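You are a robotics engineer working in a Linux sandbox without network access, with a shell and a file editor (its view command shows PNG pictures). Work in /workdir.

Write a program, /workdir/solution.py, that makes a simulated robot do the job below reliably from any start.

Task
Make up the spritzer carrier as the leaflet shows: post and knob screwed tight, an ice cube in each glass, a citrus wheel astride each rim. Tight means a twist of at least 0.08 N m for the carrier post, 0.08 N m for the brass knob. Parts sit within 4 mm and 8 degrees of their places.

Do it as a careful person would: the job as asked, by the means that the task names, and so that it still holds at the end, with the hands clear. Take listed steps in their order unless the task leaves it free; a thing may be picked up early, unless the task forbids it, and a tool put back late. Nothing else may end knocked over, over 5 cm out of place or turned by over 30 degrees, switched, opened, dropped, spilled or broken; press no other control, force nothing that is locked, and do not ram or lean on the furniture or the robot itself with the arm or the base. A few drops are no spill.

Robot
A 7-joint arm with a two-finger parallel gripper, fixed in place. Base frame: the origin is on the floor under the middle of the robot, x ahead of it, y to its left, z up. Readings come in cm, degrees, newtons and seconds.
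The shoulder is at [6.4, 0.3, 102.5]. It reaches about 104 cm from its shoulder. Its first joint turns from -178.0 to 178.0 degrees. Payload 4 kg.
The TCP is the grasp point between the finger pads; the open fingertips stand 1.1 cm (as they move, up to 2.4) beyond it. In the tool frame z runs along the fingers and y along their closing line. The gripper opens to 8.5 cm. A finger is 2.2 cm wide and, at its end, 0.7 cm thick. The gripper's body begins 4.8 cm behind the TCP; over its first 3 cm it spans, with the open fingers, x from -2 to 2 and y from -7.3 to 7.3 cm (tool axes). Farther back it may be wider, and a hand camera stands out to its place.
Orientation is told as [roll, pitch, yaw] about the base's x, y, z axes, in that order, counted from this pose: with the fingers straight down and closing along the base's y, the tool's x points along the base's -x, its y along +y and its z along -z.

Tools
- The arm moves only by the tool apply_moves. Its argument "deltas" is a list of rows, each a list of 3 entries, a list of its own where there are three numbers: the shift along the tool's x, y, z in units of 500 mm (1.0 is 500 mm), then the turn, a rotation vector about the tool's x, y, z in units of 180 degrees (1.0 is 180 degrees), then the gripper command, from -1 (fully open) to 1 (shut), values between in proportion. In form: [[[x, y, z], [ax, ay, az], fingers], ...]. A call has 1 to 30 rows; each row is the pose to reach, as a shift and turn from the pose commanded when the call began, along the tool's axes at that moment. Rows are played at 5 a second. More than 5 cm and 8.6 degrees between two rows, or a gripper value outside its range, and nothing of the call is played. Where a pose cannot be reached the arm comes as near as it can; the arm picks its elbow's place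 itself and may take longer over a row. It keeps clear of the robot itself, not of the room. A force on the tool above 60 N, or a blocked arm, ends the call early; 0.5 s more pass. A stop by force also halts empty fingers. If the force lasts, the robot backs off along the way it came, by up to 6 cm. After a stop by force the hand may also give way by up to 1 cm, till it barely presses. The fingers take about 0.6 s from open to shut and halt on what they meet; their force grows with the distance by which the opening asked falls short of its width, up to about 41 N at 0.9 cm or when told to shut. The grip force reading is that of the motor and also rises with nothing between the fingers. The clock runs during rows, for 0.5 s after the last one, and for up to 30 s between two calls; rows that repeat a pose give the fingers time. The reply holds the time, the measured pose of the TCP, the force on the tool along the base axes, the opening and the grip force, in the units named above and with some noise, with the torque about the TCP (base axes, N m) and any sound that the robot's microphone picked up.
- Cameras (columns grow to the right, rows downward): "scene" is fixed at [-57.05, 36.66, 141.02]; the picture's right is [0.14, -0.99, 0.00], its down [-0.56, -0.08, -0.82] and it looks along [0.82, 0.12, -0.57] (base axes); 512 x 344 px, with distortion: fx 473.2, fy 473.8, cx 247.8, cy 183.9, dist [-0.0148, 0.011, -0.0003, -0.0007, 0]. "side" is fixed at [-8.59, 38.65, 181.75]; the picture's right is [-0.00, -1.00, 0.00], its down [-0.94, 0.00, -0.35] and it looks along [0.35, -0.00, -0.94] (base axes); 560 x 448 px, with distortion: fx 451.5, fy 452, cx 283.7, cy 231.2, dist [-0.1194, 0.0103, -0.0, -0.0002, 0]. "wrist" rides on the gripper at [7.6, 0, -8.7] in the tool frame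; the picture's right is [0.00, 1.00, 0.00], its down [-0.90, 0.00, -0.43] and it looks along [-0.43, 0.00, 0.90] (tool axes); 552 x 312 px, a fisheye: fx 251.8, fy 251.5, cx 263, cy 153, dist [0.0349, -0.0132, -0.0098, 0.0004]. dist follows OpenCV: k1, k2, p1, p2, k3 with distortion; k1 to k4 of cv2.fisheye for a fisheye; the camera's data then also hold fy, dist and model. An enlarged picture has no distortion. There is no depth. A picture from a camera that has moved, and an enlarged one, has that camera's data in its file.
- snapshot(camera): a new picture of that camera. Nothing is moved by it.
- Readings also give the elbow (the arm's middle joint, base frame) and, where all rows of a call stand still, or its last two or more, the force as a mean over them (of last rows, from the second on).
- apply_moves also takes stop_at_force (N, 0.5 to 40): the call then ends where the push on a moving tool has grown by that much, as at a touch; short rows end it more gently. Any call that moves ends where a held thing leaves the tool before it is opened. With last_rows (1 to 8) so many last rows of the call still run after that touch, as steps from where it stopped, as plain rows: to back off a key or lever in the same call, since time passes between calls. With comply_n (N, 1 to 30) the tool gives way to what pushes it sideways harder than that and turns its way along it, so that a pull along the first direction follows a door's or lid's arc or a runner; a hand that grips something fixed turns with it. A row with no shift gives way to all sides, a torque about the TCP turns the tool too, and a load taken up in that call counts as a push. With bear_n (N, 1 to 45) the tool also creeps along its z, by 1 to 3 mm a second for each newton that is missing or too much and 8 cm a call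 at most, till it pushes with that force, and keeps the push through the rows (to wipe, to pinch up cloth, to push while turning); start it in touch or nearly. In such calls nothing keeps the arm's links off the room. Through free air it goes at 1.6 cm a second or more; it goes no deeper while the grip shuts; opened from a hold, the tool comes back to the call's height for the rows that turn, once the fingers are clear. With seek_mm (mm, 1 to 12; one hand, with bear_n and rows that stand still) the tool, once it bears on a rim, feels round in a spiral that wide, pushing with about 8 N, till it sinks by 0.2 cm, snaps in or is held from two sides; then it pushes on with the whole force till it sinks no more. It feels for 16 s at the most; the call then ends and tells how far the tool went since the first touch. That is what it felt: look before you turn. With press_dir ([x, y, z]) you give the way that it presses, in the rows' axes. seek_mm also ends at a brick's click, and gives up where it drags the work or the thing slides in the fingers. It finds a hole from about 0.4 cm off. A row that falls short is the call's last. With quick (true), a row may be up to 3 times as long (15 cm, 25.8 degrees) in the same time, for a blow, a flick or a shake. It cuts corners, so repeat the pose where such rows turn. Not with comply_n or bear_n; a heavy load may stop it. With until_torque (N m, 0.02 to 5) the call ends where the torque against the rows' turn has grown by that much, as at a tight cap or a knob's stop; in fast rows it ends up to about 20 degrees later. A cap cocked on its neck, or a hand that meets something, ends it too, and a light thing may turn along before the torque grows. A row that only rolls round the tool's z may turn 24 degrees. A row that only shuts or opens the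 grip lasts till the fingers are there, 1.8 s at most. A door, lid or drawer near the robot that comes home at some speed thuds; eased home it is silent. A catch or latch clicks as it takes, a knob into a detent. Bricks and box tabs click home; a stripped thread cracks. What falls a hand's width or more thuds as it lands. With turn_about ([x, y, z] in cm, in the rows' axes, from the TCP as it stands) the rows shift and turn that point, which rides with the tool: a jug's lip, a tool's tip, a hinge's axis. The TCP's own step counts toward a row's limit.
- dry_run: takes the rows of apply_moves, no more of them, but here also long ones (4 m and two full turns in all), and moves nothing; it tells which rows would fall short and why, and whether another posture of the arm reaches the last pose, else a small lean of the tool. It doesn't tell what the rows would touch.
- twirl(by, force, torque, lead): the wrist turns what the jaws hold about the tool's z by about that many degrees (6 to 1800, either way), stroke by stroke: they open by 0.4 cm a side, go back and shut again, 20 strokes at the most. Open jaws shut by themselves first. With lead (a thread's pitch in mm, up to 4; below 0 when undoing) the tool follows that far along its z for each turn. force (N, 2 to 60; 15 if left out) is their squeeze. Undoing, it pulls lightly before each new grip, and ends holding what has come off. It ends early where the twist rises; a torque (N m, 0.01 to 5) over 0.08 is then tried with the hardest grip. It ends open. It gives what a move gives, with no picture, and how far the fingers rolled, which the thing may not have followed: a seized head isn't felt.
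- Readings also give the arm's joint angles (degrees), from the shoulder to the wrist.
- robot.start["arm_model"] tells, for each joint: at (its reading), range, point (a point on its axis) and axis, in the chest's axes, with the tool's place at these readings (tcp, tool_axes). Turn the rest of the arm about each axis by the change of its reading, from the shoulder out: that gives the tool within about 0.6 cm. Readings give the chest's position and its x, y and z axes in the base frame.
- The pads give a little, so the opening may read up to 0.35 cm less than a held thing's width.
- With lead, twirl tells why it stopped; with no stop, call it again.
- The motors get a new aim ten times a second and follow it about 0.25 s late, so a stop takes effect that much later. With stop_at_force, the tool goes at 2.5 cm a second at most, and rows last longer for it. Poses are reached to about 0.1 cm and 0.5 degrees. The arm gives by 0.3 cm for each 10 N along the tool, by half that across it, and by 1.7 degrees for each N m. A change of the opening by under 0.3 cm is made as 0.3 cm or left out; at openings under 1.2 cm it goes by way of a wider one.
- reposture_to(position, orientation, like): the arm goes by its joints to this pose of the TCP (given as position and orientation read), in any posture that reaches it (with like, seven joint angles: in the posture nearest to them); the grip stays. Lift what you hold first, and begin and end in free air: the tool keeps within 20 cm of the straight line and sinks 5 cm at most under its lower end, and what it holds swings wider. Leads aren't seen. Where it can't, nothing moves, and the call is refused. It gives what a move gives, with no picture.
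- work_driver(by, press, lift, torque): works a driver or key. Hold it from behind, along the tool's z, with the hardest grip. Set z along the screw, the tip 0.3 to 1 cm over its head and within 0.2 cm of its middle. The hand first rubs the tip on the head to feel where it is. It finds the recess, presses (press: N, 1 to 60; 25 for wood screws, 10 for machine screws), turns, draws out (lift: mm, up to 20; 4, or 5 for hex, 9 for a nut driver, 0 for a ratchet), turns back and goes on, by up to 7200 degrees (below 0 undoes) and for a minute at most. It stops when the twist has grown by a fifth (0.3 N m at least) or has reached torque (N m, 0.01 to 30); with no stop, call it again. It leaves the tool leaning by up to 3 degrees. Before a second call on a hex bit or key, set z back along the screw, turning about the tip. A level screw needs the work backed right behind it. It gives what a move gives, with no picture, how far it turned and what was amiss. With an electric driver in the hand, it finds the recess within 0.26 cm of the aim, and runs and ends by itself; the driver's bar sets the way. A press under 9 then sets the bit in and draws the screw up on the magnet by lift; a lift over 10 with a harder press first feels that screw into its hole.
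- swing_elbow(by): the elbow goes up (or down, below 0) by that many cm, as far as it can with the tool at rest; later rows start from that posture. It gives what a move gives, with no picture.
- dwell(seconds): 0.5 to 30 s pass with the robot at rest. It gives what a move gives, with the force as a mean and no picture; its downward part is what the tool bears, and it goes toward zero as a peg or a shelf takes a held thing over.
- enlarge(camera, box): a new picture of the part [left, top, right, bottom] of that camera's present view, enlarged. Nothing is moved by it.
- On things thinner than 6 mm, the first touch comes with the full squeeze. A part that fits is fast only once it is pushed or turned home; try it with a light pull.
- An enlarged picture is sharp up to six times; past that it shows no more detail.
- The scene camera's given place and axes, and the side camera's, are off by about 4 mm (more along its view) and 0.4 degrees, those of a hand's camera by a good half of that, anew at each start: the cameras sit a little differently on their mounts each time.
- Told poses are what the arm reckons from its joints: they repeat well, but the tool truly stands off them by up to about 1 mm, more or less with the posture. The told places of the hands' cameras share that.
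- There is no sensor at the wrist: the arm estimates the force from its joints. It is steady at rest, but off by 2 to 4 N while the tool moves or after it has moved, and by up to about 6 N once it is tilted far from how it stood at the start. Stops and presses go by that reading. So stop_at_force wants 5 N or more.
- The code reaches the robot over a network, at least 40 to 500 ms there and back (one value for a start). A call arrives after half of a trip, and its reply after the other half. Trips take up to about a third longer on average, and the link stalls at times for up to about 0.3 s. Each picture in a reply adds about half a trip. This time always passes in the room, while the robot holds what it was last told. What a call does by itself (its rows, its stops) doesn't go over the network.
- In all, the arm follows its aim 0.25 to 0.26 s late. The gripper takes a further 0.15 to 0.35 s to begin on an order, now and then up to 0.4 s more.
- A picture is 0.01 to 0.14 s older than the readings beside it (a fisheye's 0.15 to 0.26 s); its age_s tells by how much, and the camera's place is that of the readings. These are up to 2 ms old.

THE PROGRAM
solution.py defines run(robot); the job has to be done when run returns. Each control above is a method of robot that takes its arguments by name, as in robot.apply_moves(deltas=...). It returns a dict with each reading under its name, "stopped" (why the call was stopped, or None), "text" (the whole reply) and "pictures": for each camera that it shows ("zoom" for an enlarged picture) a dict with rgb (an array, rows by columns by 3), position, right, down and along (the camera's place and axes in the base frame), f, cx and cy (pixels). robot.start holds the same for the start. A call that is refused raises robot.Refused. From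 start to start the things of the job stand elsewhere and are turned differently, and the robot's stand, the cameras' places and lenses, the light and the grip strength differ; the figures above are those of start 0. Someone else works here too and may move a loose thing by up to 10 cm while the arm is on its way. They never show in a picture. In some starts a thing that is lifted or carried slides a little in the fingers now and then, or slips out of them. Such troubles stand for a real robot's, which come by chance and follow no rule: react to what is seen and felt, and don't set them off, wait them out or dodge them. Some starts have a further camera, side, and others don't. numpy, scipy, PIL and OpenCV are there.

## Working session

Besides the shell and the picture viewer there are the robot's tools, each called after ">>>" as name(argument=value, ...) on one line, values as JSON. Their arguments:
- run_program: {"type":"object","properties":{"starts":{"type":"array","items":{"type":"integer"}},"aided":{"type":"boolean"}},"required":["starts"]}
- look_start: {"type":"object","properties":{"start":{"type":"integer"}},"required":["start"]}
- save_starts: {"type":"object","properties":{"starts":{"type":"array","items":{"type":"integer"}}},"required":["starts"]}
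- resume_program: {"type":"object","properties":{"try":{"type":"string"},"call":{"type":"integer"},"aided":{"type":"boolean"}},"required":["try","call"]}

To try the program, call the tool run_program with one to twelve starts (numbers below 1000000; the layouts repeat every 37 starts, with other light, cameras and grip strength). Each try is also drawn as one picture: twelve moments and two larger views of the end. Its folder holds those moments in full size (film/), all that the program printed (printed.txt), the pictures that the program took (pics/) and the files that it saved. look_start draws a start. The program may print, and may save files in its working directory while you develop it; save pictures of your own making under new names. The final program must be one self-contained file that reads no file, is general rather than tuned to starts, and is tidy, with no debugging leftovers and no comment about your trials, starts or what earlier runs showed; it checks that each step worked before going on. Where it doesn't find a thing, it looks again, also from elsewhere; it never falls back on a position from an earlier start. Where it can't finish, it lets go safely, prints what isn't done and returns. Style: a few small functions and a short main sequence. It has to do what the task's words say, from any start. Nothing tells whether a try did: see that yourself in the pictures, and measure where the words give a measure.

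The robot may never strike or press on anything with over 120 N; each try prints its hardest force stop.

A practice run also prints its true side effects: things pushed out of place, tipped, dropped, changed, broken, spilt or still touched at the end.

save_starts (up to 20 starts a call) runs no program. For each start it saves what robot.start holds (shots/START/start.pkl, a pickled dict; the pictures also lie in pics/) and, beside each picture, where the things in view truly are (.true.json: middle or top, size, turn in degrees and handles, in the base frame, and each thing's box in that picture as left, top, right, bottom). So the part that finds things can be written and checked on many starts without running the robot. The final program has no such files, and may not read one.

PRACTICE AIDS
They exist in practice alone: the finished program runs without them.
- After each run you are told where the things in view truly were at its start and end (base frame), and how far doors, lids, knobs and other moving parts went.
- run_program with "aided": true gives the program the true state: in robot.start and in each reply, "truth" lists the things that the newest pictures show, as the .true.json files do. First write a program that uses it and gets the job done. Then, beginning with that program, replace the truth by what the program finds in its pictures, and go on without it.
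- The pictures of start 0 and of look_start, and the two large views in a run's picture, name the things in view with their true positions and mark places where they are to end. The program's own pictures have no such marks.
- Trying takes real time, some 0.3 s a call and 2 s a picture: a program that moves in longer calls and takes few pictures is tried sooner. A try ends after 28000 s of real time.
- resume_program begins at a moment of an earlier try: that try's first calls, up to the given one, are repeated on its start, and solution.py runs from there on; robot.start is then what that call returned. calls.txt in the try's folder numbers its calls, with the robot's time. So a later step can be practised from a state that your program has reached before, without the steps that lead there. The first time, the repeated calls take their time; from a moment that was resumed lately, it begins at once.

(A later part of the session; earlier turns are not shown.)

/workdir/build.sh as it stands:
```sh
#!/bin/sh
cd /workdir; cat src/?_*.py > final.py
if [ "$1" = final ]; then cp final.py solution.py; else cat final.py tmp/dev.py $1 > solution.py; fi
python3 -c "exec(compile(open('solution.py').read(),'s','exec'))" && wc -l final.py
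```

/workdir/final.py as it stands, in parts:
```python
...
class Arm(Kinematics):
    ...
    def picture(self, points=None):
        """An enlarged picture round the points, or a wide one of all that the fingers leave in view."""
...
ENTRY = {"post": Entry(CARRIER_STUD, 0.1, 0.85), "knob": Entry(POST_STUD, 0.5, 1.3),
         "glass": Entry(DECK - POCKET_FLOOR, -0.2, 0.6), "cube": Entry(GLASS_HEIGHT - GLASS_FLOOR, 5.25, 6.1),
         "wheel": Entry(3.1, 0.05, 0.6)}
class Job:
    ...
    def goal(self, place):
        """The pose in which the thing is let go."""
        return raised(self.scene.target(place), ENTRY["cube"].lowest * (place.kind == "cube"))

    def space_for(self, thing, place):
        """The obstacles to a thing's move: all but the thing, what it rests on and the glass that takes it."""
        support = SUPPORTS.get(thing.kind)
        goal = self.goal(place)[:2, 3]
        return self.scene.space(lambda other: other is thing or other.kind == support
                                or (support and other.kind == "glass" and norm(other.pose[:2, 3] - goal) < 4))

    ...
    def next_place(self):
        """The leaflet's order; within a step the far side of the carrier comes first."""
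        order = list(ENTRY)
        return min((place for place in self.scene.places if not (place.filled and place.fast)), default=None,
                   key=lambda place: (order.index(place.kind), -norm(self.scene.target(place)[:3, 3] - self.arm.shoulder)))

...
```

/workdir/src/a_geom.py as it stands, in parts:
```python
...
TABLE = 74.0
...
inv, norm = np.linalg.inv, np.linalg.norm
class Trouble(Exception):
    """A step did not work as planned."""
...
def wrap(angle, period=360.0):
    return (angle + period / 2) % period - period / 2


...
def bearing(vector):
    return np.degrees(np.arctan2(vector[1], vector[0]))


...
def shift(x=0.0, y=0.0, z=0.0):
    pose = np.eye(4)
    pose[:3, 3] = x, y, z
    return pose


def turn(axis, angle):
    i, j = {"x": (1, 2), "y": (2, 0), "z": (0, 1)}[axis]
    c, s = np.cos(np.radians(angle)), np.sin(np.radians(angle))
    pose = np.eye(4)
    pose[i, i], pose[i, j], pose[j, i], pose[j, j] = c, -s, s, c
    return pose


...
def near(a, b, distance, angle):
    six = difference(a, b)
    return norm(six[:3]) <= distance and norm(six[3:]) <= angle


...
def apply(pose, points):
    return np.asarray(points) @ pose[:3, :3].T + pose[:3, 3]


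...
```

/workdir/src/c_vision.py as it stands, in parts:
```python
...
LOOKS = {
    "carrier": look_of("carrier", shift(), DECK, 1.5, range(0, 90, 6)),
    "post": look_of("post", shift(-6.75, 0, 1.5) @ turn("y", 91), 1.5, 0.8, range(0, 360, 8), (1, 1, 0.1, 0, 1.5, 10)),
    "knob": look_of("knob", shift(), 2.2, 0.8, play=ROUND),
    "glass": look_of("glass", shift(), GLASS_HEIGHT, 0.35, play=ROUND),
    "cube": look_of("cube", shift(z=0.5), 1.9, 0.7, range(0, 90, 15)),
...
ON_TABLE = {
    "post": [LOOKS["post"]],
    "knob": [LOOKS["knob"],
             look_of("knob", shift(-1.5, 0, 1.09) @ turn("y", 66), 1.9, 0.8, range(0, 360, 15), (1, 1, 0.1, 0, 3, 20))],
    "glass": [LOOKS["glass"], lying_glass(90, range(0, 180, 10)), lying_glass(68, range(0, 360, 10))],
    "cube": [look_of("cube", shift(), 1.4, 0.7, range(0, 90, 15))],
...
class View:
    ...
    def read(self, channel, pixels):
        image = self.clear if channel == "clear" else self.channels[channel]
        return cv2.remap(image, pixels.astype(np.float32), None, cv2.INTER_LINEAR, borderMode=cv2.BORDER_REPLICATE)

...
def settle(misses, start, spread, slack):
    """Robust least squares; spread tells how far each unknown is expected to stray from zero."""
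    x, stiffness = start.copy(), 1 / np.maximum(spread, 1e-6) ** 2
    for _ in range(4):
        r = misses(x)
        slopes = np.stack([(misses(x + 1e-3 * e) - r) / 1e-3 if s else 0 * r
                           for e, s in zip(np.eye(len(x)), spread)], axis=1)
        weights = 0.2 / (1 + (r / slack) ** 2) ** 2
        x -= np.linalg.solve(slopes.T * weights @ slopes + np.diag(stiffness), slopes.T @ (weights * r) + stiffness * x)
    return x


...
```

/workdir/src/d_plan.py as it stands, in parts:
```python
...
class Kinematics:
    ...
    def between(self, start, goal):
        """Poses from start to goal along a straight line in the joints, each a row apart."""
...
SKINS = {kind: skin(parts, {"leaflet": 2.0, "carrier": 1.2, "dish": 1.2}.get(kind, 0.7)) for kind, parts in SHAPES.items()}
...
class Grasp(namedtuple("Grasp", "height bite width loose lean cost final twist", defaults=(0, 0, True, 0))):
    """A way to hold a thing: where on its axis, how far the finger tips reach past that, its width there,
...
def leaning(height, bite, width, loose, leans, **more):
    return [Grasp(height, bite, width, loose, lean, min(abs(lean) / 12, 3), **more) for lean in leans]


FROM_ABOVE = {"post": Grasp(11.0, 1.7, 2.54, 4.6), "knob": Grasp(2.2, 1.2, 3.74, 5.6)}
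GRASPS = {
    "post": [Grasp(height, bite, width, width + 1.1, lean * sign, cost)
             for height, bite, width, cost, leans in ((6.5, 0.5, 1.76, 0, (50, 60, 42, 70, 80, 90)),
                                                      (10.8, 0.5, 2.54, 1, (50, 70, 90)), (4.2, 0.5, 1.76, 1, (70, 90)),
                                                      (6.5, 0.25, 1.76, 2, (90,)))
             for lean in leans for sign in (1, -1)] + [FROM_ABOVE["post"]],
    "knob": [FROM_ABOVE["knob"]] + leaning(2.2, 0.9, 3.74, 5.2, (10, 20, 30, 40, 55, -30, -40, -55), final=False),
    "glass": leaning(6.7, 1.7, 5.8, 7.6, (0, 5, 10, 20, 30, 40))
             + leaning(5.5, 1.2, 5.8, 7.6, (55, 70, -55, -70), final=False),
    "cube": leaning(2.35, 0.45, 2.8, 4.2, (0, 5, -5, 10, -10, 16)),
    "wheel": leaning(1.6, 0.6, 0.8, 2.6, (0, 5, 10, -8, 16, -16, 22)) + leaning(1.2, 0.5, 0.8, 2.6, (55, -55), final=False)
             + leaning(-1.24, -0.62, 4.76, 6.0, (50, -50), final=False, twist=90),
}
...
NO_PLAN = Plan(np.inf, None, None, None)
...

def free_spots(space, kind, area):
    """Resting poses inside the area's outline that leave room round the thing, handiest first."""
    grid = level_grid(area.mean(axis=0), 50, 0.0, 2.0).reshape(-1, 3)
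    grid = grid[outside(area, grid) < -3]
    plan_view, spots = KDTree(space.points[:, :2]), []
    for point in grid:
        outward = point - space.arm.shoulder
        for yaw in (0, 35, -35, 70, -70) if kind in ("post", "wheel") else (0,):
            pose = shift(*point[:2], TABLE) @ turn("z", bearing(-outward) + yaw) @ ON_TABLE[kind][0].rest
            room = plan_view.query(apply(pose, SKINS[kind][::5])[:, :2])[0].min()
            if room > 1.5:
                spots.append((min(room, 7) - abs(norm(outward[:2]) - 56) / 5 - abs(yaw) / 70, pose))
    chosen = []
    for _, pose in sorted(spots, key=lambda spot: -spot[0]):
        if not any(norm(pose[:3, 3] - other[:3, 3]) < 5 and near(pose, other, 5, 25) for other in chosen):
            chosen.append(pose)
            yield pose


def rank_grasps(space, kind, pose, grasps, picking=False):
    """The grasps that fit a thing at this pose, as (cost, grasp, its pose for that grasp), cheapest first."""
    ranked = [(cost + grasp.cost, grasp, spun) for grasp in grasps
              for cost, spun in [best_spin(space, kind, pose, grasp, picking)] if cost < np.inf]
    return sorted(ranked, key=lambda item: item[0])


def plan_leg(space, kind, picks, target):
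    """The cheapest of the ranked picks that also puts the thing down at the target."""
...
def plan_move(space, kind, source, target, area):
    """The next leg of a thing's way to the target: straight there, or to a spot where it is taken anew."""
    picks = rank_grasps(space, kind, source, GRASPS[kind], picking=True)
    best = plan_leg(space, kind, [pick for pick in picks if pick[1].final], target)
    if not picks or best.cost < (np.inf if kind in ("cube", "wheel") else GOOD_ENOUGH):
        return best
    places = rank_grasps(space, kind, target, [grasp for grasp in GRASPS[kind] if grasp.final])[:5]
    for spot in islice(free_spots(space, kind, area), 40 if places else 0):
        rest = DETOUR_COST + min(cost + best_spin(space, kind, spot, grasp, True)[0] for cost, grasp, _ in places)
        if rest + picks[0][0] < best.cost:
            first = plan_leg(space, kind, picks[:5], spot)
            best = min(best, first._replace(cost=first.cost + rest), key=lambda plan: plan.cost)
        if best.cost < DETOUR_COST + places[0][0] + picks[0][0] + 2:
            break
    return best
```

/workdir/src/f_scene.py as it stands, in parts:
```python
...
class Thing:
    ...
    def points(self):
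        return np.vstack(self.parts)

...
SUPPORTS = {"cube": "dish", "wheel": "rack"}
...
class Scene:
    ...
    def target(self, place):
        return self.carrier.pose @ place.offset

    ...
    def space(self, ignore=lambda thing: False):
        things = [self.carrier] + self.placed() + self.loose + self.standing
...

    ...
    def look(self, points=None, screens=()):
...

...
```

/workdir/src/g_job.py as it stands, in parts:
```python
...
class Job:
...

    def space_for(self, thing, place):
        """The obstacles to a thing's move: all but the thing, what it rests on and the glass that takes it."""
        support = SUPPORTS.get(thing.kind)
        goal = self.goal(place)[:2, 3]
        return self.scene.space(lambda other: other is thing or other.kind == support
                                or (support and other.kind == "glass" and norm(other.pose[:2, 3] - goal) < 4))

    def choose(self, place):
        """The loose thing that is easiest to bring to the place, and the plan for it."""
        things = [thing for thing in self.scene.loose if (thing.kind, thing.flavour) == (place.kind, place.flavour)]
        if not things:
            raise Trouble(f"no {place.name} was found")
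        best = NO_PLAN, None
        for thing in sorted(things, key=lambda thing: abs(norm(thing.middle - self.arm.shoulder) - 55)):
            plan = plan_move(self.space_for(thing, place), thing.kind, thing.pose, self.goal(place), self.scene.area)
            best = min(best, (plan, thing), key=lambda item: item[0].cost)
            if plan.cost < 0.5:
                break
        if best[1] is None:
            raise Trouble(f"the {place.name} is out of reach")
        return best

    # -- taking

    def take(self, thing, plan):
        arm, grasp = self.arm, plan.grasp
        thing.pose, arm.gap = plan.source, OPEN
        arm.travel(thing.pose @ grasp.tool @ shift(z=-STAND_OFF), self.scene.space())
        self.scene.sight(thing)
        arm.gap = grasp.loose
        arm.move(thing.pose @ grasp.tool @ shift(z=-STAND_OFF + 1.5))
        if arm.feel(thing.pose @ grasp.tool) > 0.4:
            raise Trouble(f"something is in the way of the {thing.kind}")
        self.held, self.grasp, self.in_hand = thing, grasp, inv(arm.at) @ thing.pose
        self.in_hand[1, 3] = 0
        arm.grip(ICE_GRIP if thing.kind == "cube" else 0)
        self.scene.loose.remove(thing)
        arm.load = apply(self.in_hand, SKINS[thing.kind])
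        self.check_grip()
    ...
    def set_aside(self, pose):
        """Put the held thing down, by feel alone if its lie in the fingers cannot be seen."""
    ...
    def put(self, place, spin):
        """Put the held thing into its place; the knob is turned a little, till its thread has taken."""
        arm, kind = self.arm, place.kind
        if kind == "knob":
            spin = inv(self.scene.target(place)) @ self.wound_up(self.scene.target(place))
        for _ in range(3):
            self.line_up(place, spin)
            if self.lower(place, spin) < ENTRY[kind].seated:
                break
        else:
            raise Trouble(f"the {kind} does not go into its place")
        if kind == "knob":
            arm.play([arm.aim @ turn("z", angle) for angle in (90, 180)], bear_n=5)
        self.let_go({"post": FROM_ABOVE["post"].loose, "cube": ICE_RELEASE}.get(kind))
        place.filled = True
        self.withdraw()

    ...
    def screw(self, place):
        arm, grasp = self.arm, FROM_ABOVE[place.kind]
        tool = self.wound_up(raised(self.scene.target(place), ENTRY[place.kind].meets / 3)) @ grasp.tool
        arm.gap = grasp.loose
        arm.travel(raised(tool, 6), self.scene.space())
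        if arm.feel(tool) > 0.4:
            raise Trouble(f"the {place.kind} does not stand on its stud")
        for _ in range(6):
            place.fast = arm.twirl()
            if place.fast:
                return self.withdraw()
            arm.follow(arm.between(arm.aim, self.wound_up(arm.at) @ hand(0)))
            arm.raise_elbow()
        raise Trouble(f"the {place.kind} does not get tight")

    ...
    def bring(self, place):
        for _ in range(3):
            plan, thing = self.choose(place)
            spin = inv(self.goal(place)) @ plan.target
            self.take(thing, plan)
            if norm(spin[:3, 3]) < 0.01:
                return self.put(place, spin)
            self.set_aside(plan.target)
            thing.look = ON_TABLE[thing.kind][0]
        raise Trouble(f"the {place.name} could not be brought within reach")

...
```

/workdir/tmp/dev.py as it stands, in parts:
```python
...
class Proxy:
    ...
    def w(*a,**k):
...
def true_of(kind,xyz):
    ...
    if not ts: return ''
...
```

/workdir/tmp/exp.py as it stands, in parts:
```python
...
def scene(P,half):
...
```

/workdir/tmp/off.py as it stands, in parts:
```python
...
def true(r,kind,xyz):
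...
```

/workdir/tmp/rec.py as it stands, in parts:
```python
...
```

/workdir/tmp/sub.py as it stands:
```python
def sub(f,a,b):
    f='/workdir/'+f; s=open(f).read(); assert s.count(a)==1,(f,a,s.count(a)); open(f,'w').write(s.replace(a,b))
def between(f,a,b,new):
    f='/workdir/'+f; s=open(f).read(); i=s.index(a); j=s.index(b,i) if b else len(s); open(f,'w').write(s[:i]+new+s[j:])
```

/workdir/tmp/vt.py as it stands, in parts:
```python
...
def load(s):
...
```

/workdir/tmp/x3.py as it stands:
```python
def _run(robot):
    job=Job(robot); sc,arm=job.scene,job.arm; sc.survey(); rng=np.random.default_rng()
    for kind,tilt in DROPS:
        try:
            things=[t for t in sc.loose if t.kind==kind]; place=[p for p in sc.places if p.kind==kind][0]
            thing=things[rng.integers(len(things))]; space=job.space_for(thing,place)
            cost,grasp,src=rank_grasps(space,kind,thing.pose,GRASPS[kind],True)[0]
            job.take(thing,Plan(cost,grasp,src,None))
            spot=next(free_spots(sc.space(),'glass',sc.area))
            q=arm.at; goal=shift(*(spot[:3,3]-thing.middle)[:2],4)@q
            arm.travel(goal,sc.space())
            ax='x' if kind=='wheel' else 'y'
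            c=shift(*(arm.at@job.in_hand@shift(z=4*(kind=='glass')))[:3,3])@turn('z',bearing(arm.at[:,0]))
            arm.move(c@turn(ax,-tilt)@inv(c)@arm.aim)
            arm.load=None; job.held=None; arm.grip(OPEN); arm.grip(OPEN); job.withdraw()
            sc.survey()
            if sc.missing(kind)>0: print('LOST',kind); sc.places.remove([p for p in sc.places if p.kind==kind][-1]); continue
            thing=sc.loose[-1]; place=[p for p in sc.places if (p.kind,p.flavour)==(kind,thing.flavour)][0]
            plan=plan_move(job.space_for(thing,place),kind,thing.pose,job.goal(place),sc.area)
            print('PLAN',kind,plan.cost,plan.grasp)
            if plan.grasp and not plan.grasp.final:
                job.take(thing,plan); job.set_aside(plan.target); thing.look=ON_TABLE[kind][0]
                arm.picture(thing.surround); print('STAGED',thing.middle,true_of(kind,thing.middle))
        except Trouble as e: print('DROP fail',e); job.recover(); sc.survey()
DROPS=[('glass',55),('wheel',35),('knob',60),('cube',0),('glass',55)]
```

>>> run_program(starts=[7], aided=true)

```text
start 7: the program ran to its end; ended at 440 s after 270 calls; force stops 0; side effects: none; picture: runs/031_start7/film.png
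truly, at the start (base frame, cm): spritzer carrier middle [37.8, 23.8, 76.0], turned -49.0 degrees; spritzer glass middle [29.2, 46.8, 78.2], turned 98.0 degrees; berry ice cube middle [52.2, 12.2, 75.9], turned -74.0 degrees; lime wheel middle [60.9, 32.4, 76.9], turned 47.0 degrees; spritzer glass middle [15.0, 55.1, 78.2], turned 126.0 degrees; berry ice cube middle [54.5, 6.6, 75.9], turned -70.0 degrees; lemon wheel middle [64.7, 28.9, 76.9], turned 47.0 degrees; spritzer glass middle [34.7, 72.1, 78.2], turned 156.0 degrees; berry ice cube middle [57.7, 14.4, 75.9], turned -66.0 degrees; lime wheel middle [68.6, 25.4, 76.9], turned 47.0 degrees; spritzer glass middle [48.4, 35.2, 78.2], turned -40.0 degrees; berry ice cube middle [60.0, 8.9, 75.9], turned -62.0 degrees; lemon wheel middle [72.4, 21.8, 76.9], turned 47.0 degrees; carrier post middle [46.2, 50.9, 75.4], turned 160.0 degrees; brass knob middle [24.8, 61.2, 75.6], turned 33.0 degrees; chiller cap middle [-4.9, 70.0, 75.4], turned -45.0 degrees
truly, at the end (base frame, cm): spritzer carrier middle [37.8, 23.8, 76.0], turned -49.0 degrees; spritzer glass middle [22.8, 51.6, 76.9], turned 84.0 degrees; berry ice cube middle [52.2, 12.2, 75.9], turned -74.0 degrees; lime wheel middle [60.9, 32.4, 76.9], turned 47.0 degrees; spritzer glass middle [35.5, 60.5, 78.2], turned -98.0 degrees; berry ice cube middle [54.5, 6.6, 75.9], turned -70.0 degrees; lemon wheel middle [64.7, 28.9, 76.9], turned 47.0 degrees; spritzer glass middle [34.7, 72.1, 78.2], turned 156.0 degrees; berry ice cube middle [57.7, 14.4, 75.9], turned -66.0 degrees; lime wheel middle [68.6, 25.4, 76.9], turned 47.0 degrees; spritzer glass middle [48.4, 35.2, 78.2], turned -40.0 degrees; berry ice cube middle [24.8, 35.8, 75.4], turned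 -62.0 degrees; lemon wheel middle [35.7, 44.2, 74.4], turned 47.0 degrees; carrier post middle [46.2, 50.9, 75.4], turned 161.0 degrees; brass knob middle [24.7, 61.2, 75.6], turned 33.0 degrees; leaflet middle [66.6, 53.3, 87.3], turned -45.0 degrees
0 filled 176 s  []
```

```bash
cd /workdir; grep -E "PLAN|STAGED|DROP|LOST|TROUBLE|adopt|sight|Error" runs/031_start7/log.txt | cut -c1-150 | head -70
```

```text
 -> sight 0.93 [ 29.23  46.73  78.25] TRUE [29.2, 46.8, 78.2] y98.0 t0 z[74.0, 82.5]
  -> adopt glass [ 22.76  51.53  76.95] (26.98 51.07 76.87|173.8 t88.9) TRUE [22.8, 51.6, 76.9] y84.0 t90 z[73.1, 80.7]
PLAN glass inf None
 -> sight 0.95 [ 72.44  21.73  76.95] TRUE [72.4, 21.8, 76.9] y47.0 t0 z[74.5, 79.3]
  -> adopt lemon [ 35.75  44.08  74.4 ] (35.75 44.08 74.40|-42.0 t90.0) TRUE [35.7, 44.2, 74.4] y47.0 t90 z[74.0, 74.8]
PLAN wheel inf None
 -> sight 0.82 [ 24.82  61.14  76.04] TRUE [24.8, 61.2, 75.6] y33.0 t0 z[74.0, 77.3]
DROP fail the arm fell short
 -> sight 0.96 [ 59.99   8.81  75.9 ] TRUE [60.0, 8.9, 75.9] y-62.0 t0 z[74.5, 77.3]
  -> adopt cube [ 24.87  35.71  75.4 ] (24.87 35.71 74.00|28.4 t0.0) TRUE [24.8, 35.8, 75.4] y-62.0 t0 z[74.0, 76.8]
PLAN cube 0.25504863759280866 Grasp(height=2.35, bite=0.45, width=2.8, loose=4.2, lean=0, cost=0.0, final=True, twist=0)
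 -> sight 0.90 [ 15.07  55.08  78.25] TRUE [15.0, 55.1, 78.2] y126.0 t0 z[74.0, 82.5]
  -> adopt glass [ 39.66  58.04  77.02] (36.00 60.19 76.79|-30.4 t87.0) TRUE [39.5, 58.2, 76.9] y61.0 t90 z[73.0, 80.8]
PLAN glass 7.730580903097809 Grasp(height=5.5, bite=1.2, width=5.8, loose=7.6, lean=-55, cost=3, final=False, twist=0)
 -> sight 0.71 [ 39.61  58.13  76.54] TRUE [39.5, 58.2, 76.9] y61.0 t90 z[73.0, 80.8]
STAGED [ 35.35  60.57  78.25] TRUE [35.5, 60.5, 78.2] y-98.0 t0 z[74.0, 82.5]
```

```bash
cd /workdir; cat tmp/pt.py | head -40; grep -E "^-> survey" runs/031_start7/log.txt | sed -n '2p;3p' | cut -c1-600
```

```text
__name__='x'; exec(open('/workdir/tmp/vt.py').read()); exec(compile(open('/workdir/src/d_plan.py').read(),'d_plan','exec'))
Thing=namedtuple('Thing','kind pose colour',defaults=[None])
L=pickle.load(open('/workdir/tmp/leaflets.pkl','rb'))
def world(s):
    T=truth(s); W=[]
    for t in T:
        k=[k for k in ('post','knob','glass','cube','wheel','carrier') if k in t['name']]
        if not k: continue
        k=k[0]; P=shift(*t['centre'][:2],74)@turn('z',t['yaw'])@LOOKS[k].rest
        W.append(Thing(k,P,t['name'].split()[0] if k=='wheel' else None))
        if k=='wheel': W.append(Thing('rack',P))
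        if k=='cube': W.append(Thing('dish',P))
    car=[t for t in W if t.kind=='carrier'][0]
    if min(apply(inv(L[s]),[t.pose[:3,3] for t in W if t.kind!='glass'])[:,1]*-1)>-8 and s not in (0,4,8,9,18,28): W.append(Thing('leaflet',L[s]))
    return W,car
def slots(car,K):
    ps=sorted(range(4),key=lambda i:-norm(apply(car.pose,[*POCKETS[i],0])-K.shoulder))
    S=[('post',shift(z=DECK),None),('knob',shift(z=DECK+POST_HEIGHT),None)]
    S+=[('glass',shift(*POCKETS[i],POCKET_FLOOR),None) for i in ps]
    S+=[('cube',shift(*POCKETS[i],POCKET_FLOOR+GLASS_HEIGHT-2.3),None) for i in ps]
    S+=[('wheel',shift(*POCKETS[i],POCKET_FLOOR+GLASS_HEIGHT-0.7)@turn('z',45+90*i)@shift(RIM_RADIUS),'lime' if i%2==0 else 'lemon') for i in ps]
    return S
if len(sys.argv)>1:
  for s in eval(sys.argv[1]):
    K=Kinematics(pickle.load(open(f'shots/{s}/start.pkl','rb'))); W,car=world(s); t0=time.time(); out=[]; area=np.array([t.pose[:3,3] for t in W])
    for k,rel,col in slots(car,K):
        target=car.pose@rel; opts=[]
        for t in sorted(W,key=lambda t:abs(norm(t.pose[:2,3]-K.shoulder[:2])-50)):
            if t.kind==k and t.colour==col:
                sp=Space(K,[u for u in W if norm(u.pose[:2,3]-t.pose[:2,3])>0.5 and (k,u.kind) not in(('cube','dish'),('wheel','rack')) and not(k in('cube','wheel') and u.kind=='glass' and norm(u.pose[:2,3]-target[:2,3])<3.5)])
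                opts.append((plan_move(sp,k,t.pose,target,area),t,sp))
                if opts[-1][0].cost<1: break
        if not opts: out.append(k[0]+'?'); continue
        p,t,sp=min(opts,key=lambda o:o[0].cost); tag=k[0]
        if p.cost<np.inf and norm(p.target[:3,3]-target[:3,3])>0.1: tag=k[0].upper()
        out.append(tag+('XXX' if p.cost==np.inf else '%.0f%s/%.1f'%(p.grasp.lean,'@%s,%s'%(p.grasp.height,p.grasp.bite) if k=='post' and p.grasp.cost else '',p.cost)))
        W=[u for u in W if u is not t]
        if k!='cube': W.append(Thing(k,target,'placed'))
    print(s,*out,'t%.0f'%(time.time()-t0),flush=True)
-> survey mount [-0.03  0.04 -0.35  0.13  0.   -0.02] carrier (37.81 23.69 74.00|131.2 t0.0) post(52.66 48.51 75.67|160.3 t91.8) cube(52.18 12.10 74.50|16.7 t0.0) cube(57.72 14.39 74.50|25.1 t0.0) cube(54.47 6.54 74.50|20.8 t0.0) cube(60.01 8.82 74.50|28.3 t0.0) lemon(72.44 21.70 76.95|48.3 t0.0) lemon(64.77 28.75 76.95|45.2 t0.0) lime(60.98 32.39 76.95|49.0 t0.0) lime(68.62 25.35 76.95|50.6 t0.0) knob(24.77 61.11 74.00|0.0 t0.0) glass(34.79 72.00 74.00|0.0 t0.0) glass(15.11 54.82 74.00|0.0 t0.0) glass(48.41 35.12 74.00|0.0 t0.0) glass(26.98 51.07 76.87|173.8 t88.9) leaflet(59.71 46.40 74.00|-
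-> survey mount [-0.03  0.04 -0.35  0.13  0.   -0.02] carrier (37.80 23.70 74.00|131.1 t0.0) post(52.66 48.51 75.59|160.4 t91.4) cube(52.16 12.09 74.50|16.8 t0.0) cube(57.71 14.38 74.50|24.8 t0.0) cube(54.45 6.53 74.50|21.1 t0.0) cube(60.00 8.82 74.50|28.0 t0.0) lemon(64.80 28.71 76.95|46.2 t0.0) lime(60.97 32.35 76.95|48.1 t0.0) lime(68.61 25.34 76.95|52.7 t0.0) knob(24.78 61.12 74.00|0.0 t0.0) glass(34.76 71.95 74.00|0.0 t0.0) glass(15.10 54.93 74.00|0.0 t0.0) glass(48.40 35.10 74.00|0.0 t0.0) glass(26.94 51.09 76.84|173.8 t89.6) lemon(35.75 44.08 74.40|-42.0 t90.0) leaflet(59.71 46.40 74.00
```

```bash
cd /workdir; grep -n "def truth" -A8 tmp/vt.py | head -12; cat > tmp/w.py <<'EOF'
exec(open('/workdir/tmp/off.py').read())
import pickle,json,glob,time
L=pickle.load(open('/workdir/tmp/leaflets.pkl','rb'))
def truth(s):
    T={}
    for f in glob.glob('/workdir/shots/%d/**/*.true.json'%s,recursive=True):
        d=json.load(open(f))
        for t in (d if isinstance(d,list) else d['things']): T[(t['name'],tuple(t['centre']))]=t
    return list(T.values())
class FakeArm(Kinematics): pass
def world(s):
    """a Job with the true layout"""
    st=pickle.load(open(f'/workdir/shots/{s}/start.pkl','rb'))
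    class R: start=st
    job=Job(R); sc=job.scene
    for t in truth(s):
        k=[k for k in ('post','knob','glass','cube','wheel','carrier') if t['name'].endswith(k) and t['name'].split()[0] in('spritzer','berry','lime','lemon','carrier','brass')]
        if not k: continue
        k=k[0]; th=Thing(k,shift(*t['centre'][:2],74)@turn('z',t['yaw'])@LOOKS[k].rest,LOOKS[k])
        if k=='carrier': sc.carrier=th; continue
        if k=='wheel': th.flavour=t['name'].split()[0]
        sc.loose.append(th)
        if k in SUPPORTS: sc.standing.append(Thing(SUPPORTS[k],th.pose))
    ok=min(apply(inv(L[s]),[t.pose[:3,3] for t in sc.loose if t.kind!='glass'])[:,1]*-1)>-8 and s not in (0,4,8,9,18,28)
    lf=Thing('leaflet',L[s] if ok else shift(200,200,74)); sc.standing.insert(0,lf)
    sc.area=np.vstack([t.middle for t in sc.loose]+[sc.carrier.points]+[lf.points[:4]]*int(ok))
    return job
EOF
cat > tmp/mc.py <<'EOF'
exec(open('/workdir/tmp/w.py').read())
def trial(s,kind,j,rng):
    job=world(s); sc=job.scene; order=list(ENTRY); n=rng.integers(4) if kind in('glass','cube','wheel') else 0
    while True:
        p=job.next_place(); th=[t for t in sc.loose if (t.kind,t.flavour)==(p.kind,p.flavour)]
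        if not th: return None
        th=th[0]; sc.loose.remove(th)
        if p.kind==kind:
            if n==0: break
            n-=1
        p.filled=p.fast=True
    sp=sc.space(); look=ON_TABLE[kind][j]
    for _ in range(100):
        u=rng.uniform(0,1); xy=th.middle*(1-u)+sc.target(p)[:3,3]*u+rng.normal(0,3,3)
        pose=shift(*xy[:2],TABLE)@turn('z',rng.uniform(0,360))@look.rest
        if kind=='wheel' and j==0: pose=pose@turn('y',rng.normal(0,18))
        if KDTree(sp.points[:,:2]).query(apply(pose,SKINS[kind])[:,:2])[0].min()>0.5: break
    else: return None
    th.pose=pose; sc.loose.append(th); t=time.time()
    plan=plan_move(job.space_for(th,p),kind,pose,job.goal(p),sc.area)
    picks=plan.cost<np.inf or rank_grasps(job.space_for(th,p),kind,pose,GRASPS[kind],True)
    return ('%d'%plan.grasp.lean+'*'*(not near(plan.target,job.goal(p),0.1,181)) if plan.cost<np.inf else 'Y' if picks else 'X'),time.time()-t
for kind,j in eval(sys.argv[1]):
    rng=np.random.default_rng(0); r=[x for s in range(37) if (x:=trial(s,kind,j,rng))]
    print(kind,j,'fail %d/%d'%(sum(x[0] in 'XY' for x in r),len(r)),' '.join(x[0] for x in r),'tmax %.1f'%max(x[1] for x in r),flush=True)
EOF
python3 tmp/mc.py "[('glass',1),('wheel',1),('wheel',0),('knob',1),('cube',0),('post',0),('glass',0)]"
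```

```text
glass 1 fail 8/37 X X 70* 70* 40 70* -55* 70* 40 40 -55* -55* 40 X 70* 40 55* X 70* -55* 70* Y -55* 70* -55* 70* 55* -55* 70* 55* X Y 40 40 70* 55* X tmax 18.2
wheel 1 fail 24/37 50* X 50* -50* -50* -50* X X X X X X X 50* X X X X X X X X X -50* X -50* 50* -50* X X -50* X X 50* X X 50* tmax 0.6
wheel 0 fail 1/37 0 0 0 0 0 0 0 0 -16 0 55* -16 -16 -55* 10 22 0 0 5 5 0 0 0 0 -55* 22 0 0 0 0 X 16 0 0 0 -16 -16 tmax 1.3
knob 1 fail 7/37 X -30* 55* 55* 40* X 55* X 55* 30* 40* 55* 55* X 20* X 55* 55* -40* 55* 55* -40* 55* -40* -40* -30* 0 X 40* X 40* -30* 55* 40* 20* 55* 55* tmax 7.5
cube 0 fail 0/37 0 0 0 0 0 0 0 0 16 0 0 0 0 0 0 0 0 0 16 0 0 0 0 0 0 0 0 0 0 0 0 0 0 0 0 0 0 tmax 0.6
post 0 fail 2/37 -60 -70 -70 70 50 -50 60 -90* -90* -60 -90* -50 90* -70 70 70 -70 -70 X 90* -60 X 90* -50 -50 80 -50 -70 50 -70 90* -90* -70 80 70 60 90* tmax 7.1
glass 0 fail 0/37 0 0 0 0 0 0 0 10 0 0 0 0 0 0 0 0 0 5 0 0 0 0 0 10 0 0 0 0 0 0 0 0 0 5 0 0 0 tmax 5.6
```

```bash
cd /workdir; cat > tmp/e1.py <<'EOF'
exec(open('/workdir/tmp/sub.py').read())
sub('src/d_plan.py','''FROM_ABOVE = {''','''def across_flat_wheel(lean):
    """The fingers span the wheel, with their lower corners just off the table and a little past the hub."""
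    sin, cos = abs(np.sin(np.radians(lean))), np.cos(np.radians(lean))
    bite = (0.2 - 1.1 * cos) / sin
    return Grasp(bite * cos - 0.8 * sin, bite, 4.76, 5.8, lean, 3, False, 90)


FROM_ABOVE = {''')
sub('src/d_plan.py','leaning(-1.24, -0.62, 4.76, 6.0, (50, -50), final=False, twist=90)','[across_flat_wheel(lean) for lean in (50, -50, 62, -62, 74, -74, 90, -90)]')
sub('src/d_plan.py','leaning(5.5, 1.2, 5.8, 7.6, (55, 70, -55, -70), final=False)','leaning(5.8, 1.0, 5.8, 7.0, (55, 70, 88, -55, -70, -88), final=False)')
sub('src/d_plan.py','leaning(2.2, 0.9, 3.74, 5.2, (10, 20, 30, 40, 55, -30, -40, -55), final=False)','leaning(2.2, 0.7, 3.74, 4.8, (10, 20, 30, 40, 55, 70, -40, -55, -70), final=False)')
between('src/d_plan.py','def free_spots','    grid = level_grid','''def free_spots(space, kind, area, rest=None):
    """Resting poses inside the area's outline that leave room round the thing, handiest first."""
    yaws = range(0, 360, 45) if rest is not None else (0, 35, -35, 70, -70) if kind in ("post", "wheel") else (0,)
    rest = ON_TABLE[kind][0].rest if rest is None else rest
''')
sub('src/d_plan.py','''for yaw in (0, 35, -35, 70, -70) if kind in ("post", "wheel") else (0,):''','for yaw in yaws:')
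sub('src/d_plan.py','@ ON_TABLE[kind][0].rest\n            room','@ rest\n            room')
EOF
python3 tmp/e1.py; ./build.sh > /dev/null; python3 tmp/mc.py "[('glass',1),('wheel',1),('knob',1)]"
```

```text
glass 1 fail 3/37 88* 88* 70* 70* 40 70* 88* 70* 40 40 -55* -55* 40 88* 70* 40 55* X 70* 55* 88* 88* -55* 70* -55* 70* 55* -55* 70* 55* X Y 40 40 70* 55* 70* tmax 18.6
wheel 1 fail 25/37 50* X 50* -50* 62* Y Y 62* Y Y X Y X 62* X Y Y Y Y X X X X -50* X 62* 50* Y X Y Y 62* X 62* X Y 50* tmax 5.9
Still running in the background as job /tmp/bash_jobs.1000/70ebcff82220 (pid 4722).
```

```bash
cd /workdir; sleep 45; cat /tmp/bash_jobs.1000/70ebcff82220/stdout | tail -1; cat > tmp/e1.py <<'EOF'
exec(open('/workdir/tmp/sub.py').read())
between('src/d_plan.py','def free_spots','    grid = level_grid','''def free_spots(space, kind, area, rest, yaws):
    """Resting poses inside the area's outline that leave room round the thing, handiest first."""
''')
sub('src/d_plan.py','''    for spot in islice(free_spots(space, kind, area), 40 if places else 0):''','''    yaws = (0, 35, -35, 70, -70) if kind in ("post", "wheel") else (0,)
    for spot in islice(free_spots(space, kind, area, ON_TABLE[kind][0].rest, yaws), 40 if places else 0):''')
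sub('src/d_plan.py','- abs(yaw) / 70, pose))','- abs(wrap(yaw)) / 120, pose))')
open('/workdir/src/d_plan.py','a').write('''

def plan_shift(space, kind, source, area, rest, suits):
    """A plan that lays a thing down, resting as it does now, at a free spot that suits."""
    picks = rank_grasps(space, kind, source, GRASPS[kind], picking=True)[:5]
    yaws = range(0, 360, 45) if rest[2, 2] < 0.9 else (0,)
    for spot in islice(free_spots(space, kind, area, rest, yaws), 24 if picks else 0):
        plan = plan_leg(space, kind, picks, spot)
        if plan.grasp and suits(spot):
            return plan
    return NO_PLAN
''')
between('src/g_job.py','    def space_for(','    # -- taking','''    def space_for(self, thing, place):
        """The obstacles to a thing's move: all but the thing, what it rests on and the glass that takes it."""
        support = thing.look is LOOKS[thing.kind] and SUPPORTS.get(thing.kind)
        goal = self.goal(place)[:2, 3]
        return self.scene.space(lambda other: other is thing or other.kind == support or (
            thing.kind in SUPPORTS and other.kind == "glass" and norm(other.pose[:2, 3] - goal) < 4))

    def plan(self, thing, source, place):
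        return plan_move(self.space_for(thing, place), thing.kind, source, self.goal(place), self.scene.area)

    def choose(self, place):
        """The loose thing that is easiest to bring to the place, and the plan for it."""
        things = [thing for thing in self.scene.loose if (thing.kind, thing.flavour) == (place.kind, place.flavour)]
        if not things:
            raise Trouble(f"no {place.name} was found")
        best = NO_PLAN, None
        for thing in sorted(things, key=lambda thing: abs(norm(thing.middle - self.arm.shoulder) - 55)):
            best = min(best, (self.plan(thing, thing.pose, place), thing), key=lambda item: item[0].cost)
            if best[0].cost < 0.5:
                break
        return best if best[1] else self.make_room(things[0], place)

    def make_room(self, wanted, place):
        """A plan that shifts a thing which is hard to get at, or else one of its neighbours."""
        def suits(spot):
            if thing is wanted:
                return self.plan(wanted, spot, place).grasp
            return norm(spot[:3, 3] - wanted.middle) > 20

        for thing in sorted(self.scene.loose, key=lambda thing: norm(thing.middle - wanted.middle)):
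            if norm(thing.middle - wanted.middle) < 18 and any(thing.look is look for look in ON_TABLE[thing.kind]):
                space = self.scene.space(lambda other: other is thing)
                plan = plan_shift(space, thing.kind, thing.pose, self.scene.area, thing.look.rest, suits)
                if plan.grasp:
                    return plan, thing
        raise Trouble(f"the {place.name} is out of reach")

''')
sub('src/g_job.py','''            thing.look = ON_TABLE[thing.kind][0]
''','''            thing.look = min(ON_TABLE[thing.kind], key=lambda look: abs(look.rest[2, 2] - thing.pose[2, 2]))
''')
sub('src/g_job.py','''        for _ in range(3):
            plan, thing = self.choose''','''        for _ in range(6):
            plan, thing = self.choose''')
sub('tmp/mc.py','th.pose=pose; sc','th.pose=pose; th.look=look; sc')
between('tmp/mc.py','    plan=plan_move','for kind,j in',"""    out=''
    for _ in range(5):
        try: plan,t2=job.choose(p) if 0 else (lambda pl:(pl,th) if pl.grasp else job.make_room(th,p))(job.plan(th,th.pose,p))
        except Trouble: return 'X'+out,time.time()-t
        out+=t2.kind[0]+'%d'%plan.grasp.lean
        if norm((inv(job.goal(p))@plan.target)[:3,3])<0.01: return out,time.time()-t
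        t2.pose=plan.target; t2.look=min(ON_TABLE[t2.kind], key=lambda look: abs(look.rest[2, 2] - t2.pose[2, 2]))
    return 'Y'+out,time.time()-t
""")
sub('tmp/mc.py',"x[0] in 'XY'","x[0][0] in 'XY'")
sub('tmp/x3.py',"next(free_spots(sc.space(),'glass',sc.area))","next(free_spots(sc.space(),'glass',sc.area,shift(),(0,)))")
between('tmp/x3.py',"            plan=plan_move(","        except Trouble as e: print('DROP fail'","""            for _ in range(4):
                plan=job.plan(thing,thing.pose,place); t2=thing
                if not plan.grasp: plan,t2=job.make_room(thing,place)
                print('PLAN',t2.kind,plan.cost,tuple(plan.grasp))
                if norm((inv(job.goal(place))@plan.target)[:3,3])<0.01: break
                job.take(t2,plan); job.set_aside(plan.target); t2.look=min(ON_TABLE[t2.kind], key=lambda look: abs(look.rest[2, 2] - t2.pose[2, 2]))
                arm.picture(t2.surround); print('STAGED',t2.middle,true_of(t2.kind,t2.middle))
""")
sub('tmp/x3.py',"goal=shift(*(spot[:3,3]-thing.middle)[:2],4)@q","goal=shift(*(spot[:3,3]-thing.middle)[:2],3)@q; goal=shift(*goal[:3,3])@turn('z',wrap(bearing(spot[:3,3])-bearing(q[:,0])-(90 if kind=='wheel' else 0)*np.sign(wrap(bearing(spot[:3,3])-bearing(q[:,0])))))@shift(*-goal[:3,3])@goal")
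between('tmp/x3.py',"DROPS=[",None,"DROPS=[('knob',55),('wheel',30),('wheel',-30),('glass',55)]\n")
EOF
python3 tmp/e1.py; ./build.sh tmp/x3.py; (timeout 2000 python3 tmp/mc.py "[('wheel',1)]" > tmp/mc.txt 2>&1 &)
```

```text
knob 1 fail 1/37 X -40* 55* 55* 30* 70* 55* 70* 55* 30* 40* 55* 55* 70* 20* 70* 55* 55* -40* 55* 55* -40* 55* -40* -40* -40* 0 70* 30* 70* 40* -40* 55* 30* 20* 55* 55* tmax 9.8
1333 final.py
```

>>> run_program(starts=[9], aided=true)

```text
start 9: the program ran to its end; ended at 645 s after 309 calls; force stops 0; side effects: none; picture: runs/032_start9/film.png
truly, at the start (base frame, cm): spritzer carrier middle [43.9, 38.0, 76.0], turned -51.0 degrees; spritzer glass middle [17.6, 74.8, 78.2], turned 115.0 degrees; berry ice cube middle [55.3, 21.7, 75.9], turned -79.0 degrees; lime wheel middle [64.8, 34.7, 76.9], turned 44.0 degrees; spritzer glass middle [24.3, 47.9, 78.2], turned -12.0 degrees; berry ice cube middle [57.0, 16.0, 75.9], turned -75.0 degrees; lemon wheel middle [68.4, 31.0, 76.9], turned 44.0 degrees; spritzer glass middle [31.9, 66.2, 78.2], turned 154.0 degrees; berry ice cube middle [61.1, 23.5, 75.9], turned -71.0 degrees; lime wheel middle [72.1, 27.3, 76.9], turned 44.0 degrees; spritzer glass middle [14.1, 54.2, 78.2], turned -30.0 degrees; berry ice cube middle [62.8, 17.7, 75.9], turned -67.0 degrees; lemon wheel middle [75.7, 23.5, 76.9], turned 44.0 degrees; carrier post middle [38.8, 55.7, 75.4], turned 28.0 degrees; brass knob middle [5.6, 59.3, 75.6], turned -97.0 degrees
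truly, at the end (base frame, cm): spritzer carrier middle [43.9, 38.0, 76.0], turned -51.0 degrees; spritzer glass middle [17.6, 74.8, 78.2], turned 115.0 degrees; berry ice cube middle [55.3, 21.7, 75.9], turned -79.0 degrees; lime wheel middle [64.8, 34.7, 76.9], turned 44.0 degrees; spritzer glass middle [36.0, 64.7, 78.2], turned -52.0 degrees; berry ice cube middle [57.0, 16.0, 75.9], turned -75.0 degrees; lemon wheel middle [68.4, 31.0, 76.9], turned 44.0 degrees; spritzer glass middle [13.5, 56.7, 78.2], turned 139.0 degrees; berry ice cube middle [61.1, 23.5, 75.9], turned -71.0 degrees; lime wheel middle [27.2, 61.5, 74.4], turned 61.0 degrees; spritzer glass middle [28.1, 72.8, 78.2], turned -76.0 degrees; berry ice cube middle [62.8, 17.7, 75.9], turned -67.0 degrees; lemon wheel middle [75.7, 23.5, 76.9], turned 44.0 degrees; carrier post middle [38.8, 55.7, 75.4], turned 28.0 degrees; brass knob middle [14.0, 64.7, 75.6], turned -165.0 degrees; chiller cap middle [-5.0, 77.1, 75.4], turned -45.0 degrees
0 filled 239 s  [':take the thing has slipped from the fingers']
```

```bash
cd /workdir; grep -E "PLAN|STAGED|DROP|LOST|TROUBLE|adopt|sight|Error" runs/032_start9/log.txt | cut -c1-140 | head -50; cat tmp/mc.txt
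```

```text
 -> sight 0.85 [  5.57  59.28  76.04] TRUE [5.6, 59.3, 75.6] y-97.0 t0 z[74.0, 77.3]
  -> adopt knob [ 15.93  42.98  75.82] (15.34 44.75 74.98|-71.4 t65.8) TRUE [15.8, 43.4, 75.7] y154.0 t65 z[72.8, 78.7]
PLAN knob 5.380738773993079 (2.2, 0.7, 3.74, 4.8, 30, 2.5, False, 0)
 -> sight 0.96 [ 15.79  42.99  75.9 ] TRUE [15.8, 43.4, 75.7] y154.0 t65 z[72.8, 78.7]
STAGED [ 14.01  64.69  76.04] TRUE [14.0, 64.7, 75.6] y-165.0 t0 z[74.0, 77.3]
PLAN knob 7.347880794884119e-16 (2.2, 1.2, 3.74, 5.6, 0, 0, True, 0)
 -> sight 0.96 [ 72.04  27.25  76.95] TRUE [72.1, 27.3, 76.9] y44.0 t0 z[74.5, 79.3]
DROP fail the arm fell short
 -> sight 0.96 [ 72.04  27.23  76.95] TRUE [72.0, 27.2, 76.9] y44.0 t0 z[74.5, 79.3]
  -> adopt lime [ 27.23  61.45  74.4 ] (27.23 61.45 74.40|150.0 t90.0) TRUE [27.2, 61.5, 74.4] y61.0 t90 z[74.0, 74.8]
PLAN glass 0.8126835357955327 (6.7, 1.7, 5.8, 7.6, 5, 0.4166666666666667, True, 0)
 -> sight 0.80 [ 31.84  66.16  78.25] TRUE [31.9, 66.2, 78.2] y154.0 t0 z[74.0, 82.5]
 TROUBLE in take the thing has slipped from the fingers
DROP fail the thing has slipped from the fingers
  -> adopt glass [ 31.86  66.22  78.25] (31.86 66.22 74.00|0.0 t0.0) TRUE [31.9, 66.2, 78.2] y159.0 t0 z[74.0, 82.5]
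 -> sight 0.81 [ 31.86  66.22  78.25] TRUE [31.9, 66.2, 78.2] y159.0 t0 z[74.0, 82.5]
  -> adopt glass [ 19.5   51.36  76.98] (21.28 55.22 77.14|-114.7 t92.1) TRUE [19.5, 51.5, 76.9] y155.0 t90 z[73.4, 80.4]
PLAN glass 0.7498678443897915 (6.7, 1.7, 5.8, 7.6, 0, 0.0, True, 0)
 -> sight 0.94 [ 24.31  47.82  78.25] TRUE [24.3, 47.9, 78.2] y-12.0 t0 z[74.0, 82.5]
STAGED [ 36.01  64.69  78.25] TRUE [36.0, 64.7, 78.2] y-52.0 t0 z[74.0, 82.5]
PLAN glass 1.7791218958307624 (6.7, 1.7, 5.8, 7.6, 10, 0.8333333333333334, True, 0)
 -> sight 0.78 [ 14.07  54.23  78.25] TRUE [14.1, 54.2, 78.2] y-30.0 t0 z[74.0, 82.5]
STAGED [ 28.01  72.69  78.25] TRUE [28.1, 72.8, 78.2] y-76.0 t0 z[74.0, 82.5]
PLAN glass 7.102741164520152 (5.8, 1.0, 5.8, 7.0, 55, 3, False, 0)
 -> sight 0.70 [ 19.73  51.54  77.02] TRUE [19.5, 51.5, 76.9] y155.0 t90 z[73.4, 80.4]
STAGED [ 14.01  56.69  78.25] TRUE [13.5, 56.7, 78.2] y139.0 t0 z[74.0, 82.5]
PLAN glass 7.347880794884119e-16 (6.7, 1.7, 5.8, 7.6, 0, 0.0, True, 0)
```

```bash
cd /workdir; cat tmp/mc.txt; grep -A22 "take post" runs/025_start6/log.txt | grep -vE "search|pic[0-9]" | cut -c1-190 | sed -n '9,32p'; for r in 025_start2 025_start6; do grep -E "fill ==== .*wheel|measure_held|judge l|lower|sight|track" runs/$r/log.txt | grep -A6 "==== l" | awk '/judge/{print; next} /measure_held|====/{print}' | cut -c1-150; done
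```

```text
the post is not in the fingers
recover 
 #30 apply_m 7  t 67.4 r34 [2.6, 54.82, 86.11] F [-1.1, -1.7, -1.7] gap 2.55 41.9 q91,34,-17,110,72,29,-101 
 set_aside 
  #31 apply_m 3  t 68.7 r35 [2.65, 54.93, 87.61] F [-0.9, -1.7, -1.8] gap 2.55 41.8 q90,32,-19,109,69,31,-97 
  #32 apply_m 4  t 71.1 r35 [2.66, 54.92, 81.09] F [-1.1, -0.9, -0.3] gap 2.55 41.7 q97,39,-9,112,86,24,-117 
  TROUBLE in measure_held the post has slid in the fingers
  #34 apply_m 14 {'stop_at_force': 6} t 75.0 r37 [2.71, 54.92, 77.09] F [0.3, -1.1, 4.0] gap 2.55 41.9 q97,45,-8,113,99,25,-132 
  #35 apply_m 5  t 77.7 r38 [2.69, 54.94, 76.91] F [-0.7, -0.8, 1.6] gap 2.83 0.0 q97,45,-8,113,100,25,-132 
  #36 apply_m 7  t 79.8 r39 [2.66, 54.88, 85.88] F [-0.6, -1.0, -1.5] gap 2.83 0.1 q93,34,-15,110,73,28,-103 
 #37 apply_m 7  t 81.9 r39 [2.64, 54.89, 94.89] F [-0.2, -1.5, 0.3] gap 2.83 0.0 q86,26,-24,104,55,38,-81 
 #38 apply_m 5  t 84.4 r40 [2.61, 54.89, 94.86] F [-0.3, -1.4, 0.3] gap 8.5 0.0 q86,26,-24,104,55,38,-81 
--
 take post (9.28 67.36 75.54|-118.5 t91.1) cost 2.9 (6.5, 0.5, 1.76, 2.8600000000000003, -70, 0)
  #55 apply_m 7  t 114.4 r55 [4.39, 58.17, 96.93] F [0.1, -2.4, 0.1] gap 8.5 0.1 q96,29,-2,86,18,48,-46 
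  #56 apply_m 6  t 116.3 r56 [4.31, 58.15, 85.58] F [0.3, -0.7, -0.1] gap 8.5 0.1 q98,37,1,95,22,31,-53 
  -> sight [  5.93  61.07  75.42] TRUE [6.1, 61.3, 75.4] y151.0 t91 z[73.5, 77.3]
  #58 apply_m 2  t 118.7 r57 [4.63, 58.63, 84.26] F [0.4, -1.8, -0.4] gap 2.87 0.1 q98,39,1,94,22,31,-53 
  #59 apply_m 16 {'stop_at_force': 6} t 122.6 r58 [5.86, 60.99, 77.16] F [-0.7, -1.3, 0.0] gap 2.87 0.0 q98,48,3,92,23,23,-54 
  #60 apply_m 5  t 124.8 r59 [5.87, 60.98, 77.19] F [-0.7, -0.8, 0.2] gap 1.75 41.6 q98,48,3,92,23,23,-54 
  #61 apply_m 7  t 126.9 r59 [5.88, 60.94, 81.47] F [-0.7, -0.5, -3.8] gap 1.75 41.7 q96,44,1,91,22,29,-52 
 put 
  line_up 
   #62 apply_m 28  t 133.5 r62 [26.78, 40.67, 102.58] F [1.7, -1.3, -1.8] gap 1.75 41.7 q96,36,-5,100,64,90,38 
fill ==== lime wheel (53.04 36.48 83.00|1.2 t0.0)
   -> measure_held q0.92 [ 53.11  36.45  88.6 ] vs plan [ 0.04 -0.   -0.08 -0.1   0.01  0.11] TRUE [53.0, 36.5, 88.6] y1.0 t0 z[86.2, 90.9]
 -> judge lime wheel True q0.89 off [-0.17 -0.16 -0.01  0.    0.   -0.43] TRUE [52.8, 36.4, 83.0] y1.0 t0 z[80.6, 85.4]
fill ==== lemon wheel (42.48 46.68 83.00|91.2 t0.0)
   -> measure_held q0.92 [ 42.54  46.65  88.66] vs plan [ 0.04  0.06 -0.05  0.16  0.2  -0.19] TRUE [42.5, 46.6, 88.6] y91.0 t1 z[86.2, 91.0]
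 -> judge lemon wheel True q0.88 off [-0.2   0.29  0.01  0.    0.   -0.28] TRUE [42.1, 46.5, 83.0] y91.0 t0 z[80.6, 85.4]
fill ==== lemon wheel (42.94 25.92 83.00|-88.8 t0.0)
   -> measure_held q0.92 [ 42.91  25.84  88.49] vs plan [-0.01  0.01  0.06 -0.02  0.26 -0.11] TRUE [42.9, 25.8, 88.5] y-89.0 t1 z[86.1, 90.8]
 -> judge lemon wheel True q0.84 off [-0.04  0.05  0.01  0.    0.   -0.37] TRUE [42.9, 26.0, 83.0] y-89.0 t0 z[80.6, 85.4]
fill ==== lime wheel (32.31 36.05 83.00|-178.8 t0.0)
   -> measure_held q0.92 [ 32.32  36.08  88.6 ] vs plan [ 0.01  0.   -0.1  -0.2   0.21  0.14] TRUE [32.3, 36.1, 88.5] y-179.0 t0 z[86.1, 90.9]
 -> judge lime wheel True q0.84 off [-0.14 -0.03 -0.01  0.    0.    0.05] TRUE [32.4, 36.1, 83.0] y-179.0 t0 z[80.6, 85.4]
fill ==== lemon wheel (38.15 43.78 83.00|19.4 t0.0)
   -> measure_held q0.92 [ 38.27  43.77  88.65] vs plan [ 0.02 -0.02 -0.12 -0.08  0.41  0.17] TRUE [38.2, 43.8, 88.6] y20.0 t0 z[86.2, 90.9]
 -> judge lemon wheel True q0.88 off [-0.09 -0.01  0.02  0.    0.    0.2 ] TRUE [38.1, 43.7, 83.0] y20.0 t0 z[80.6, 85.4]
fill ==== lime wheel (24.90 50.05 83.00|109.4 t0.0)
   -> measure_held q0.92 [ 24.93  50.08  88.6 ] vs plan [ 0.08 -0.01 -0.06  0.01  0.09 -0.14] TRUE [24.9, 50.0, 88.6] y109.0 t0 z[86.2, 91.0]
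 -> judge lime wheel True q0.92 off [-0.21  0.25 -0.    0.    0.   -0.37] TRUE [24.7, 49.8, 83.0] y109.0 t0 z[80.6, 85.4]
fill ==== lime wheel (31.77 30.48 83.00|-70.6 t0.0)
   -> measure_held q0.93 [ 31.72  30.38  88.11] vs plan [ 0.01  0.05  0.49 -0.11  0.3  -0.02] TRUE [31.7, 30.4, 88.0] y-71.0 t0 z[85.6, 90.4]
 -> judge lime wheel True q0.88 off [-0.11  0.01 -0.    0.    0.    0.09] TRUE [31.8, 30.6, 83.0] y-71.0 t0 z[80.6, 85.4]
fill ==== lemon wheel (18.60 36.83 83.00|-160.6 t0.0)
   -> measure_held q0.92 [ 18.54  36.84  88.49] vs plan [ 0.06  0.01  0.06 -0.1  -0.    0.09] TRUE [18.6, 36.8, 88.4] y-161.0 t0 z[86.0, 90.8]
 -> judge lemon wheel True q0.90 off [-0.12 -0.06  0.02  0.    0.   -0.06] TRUE [18.7, 36.9, 83.0] y-161.0 t0 z[80.6, 85.4]
```

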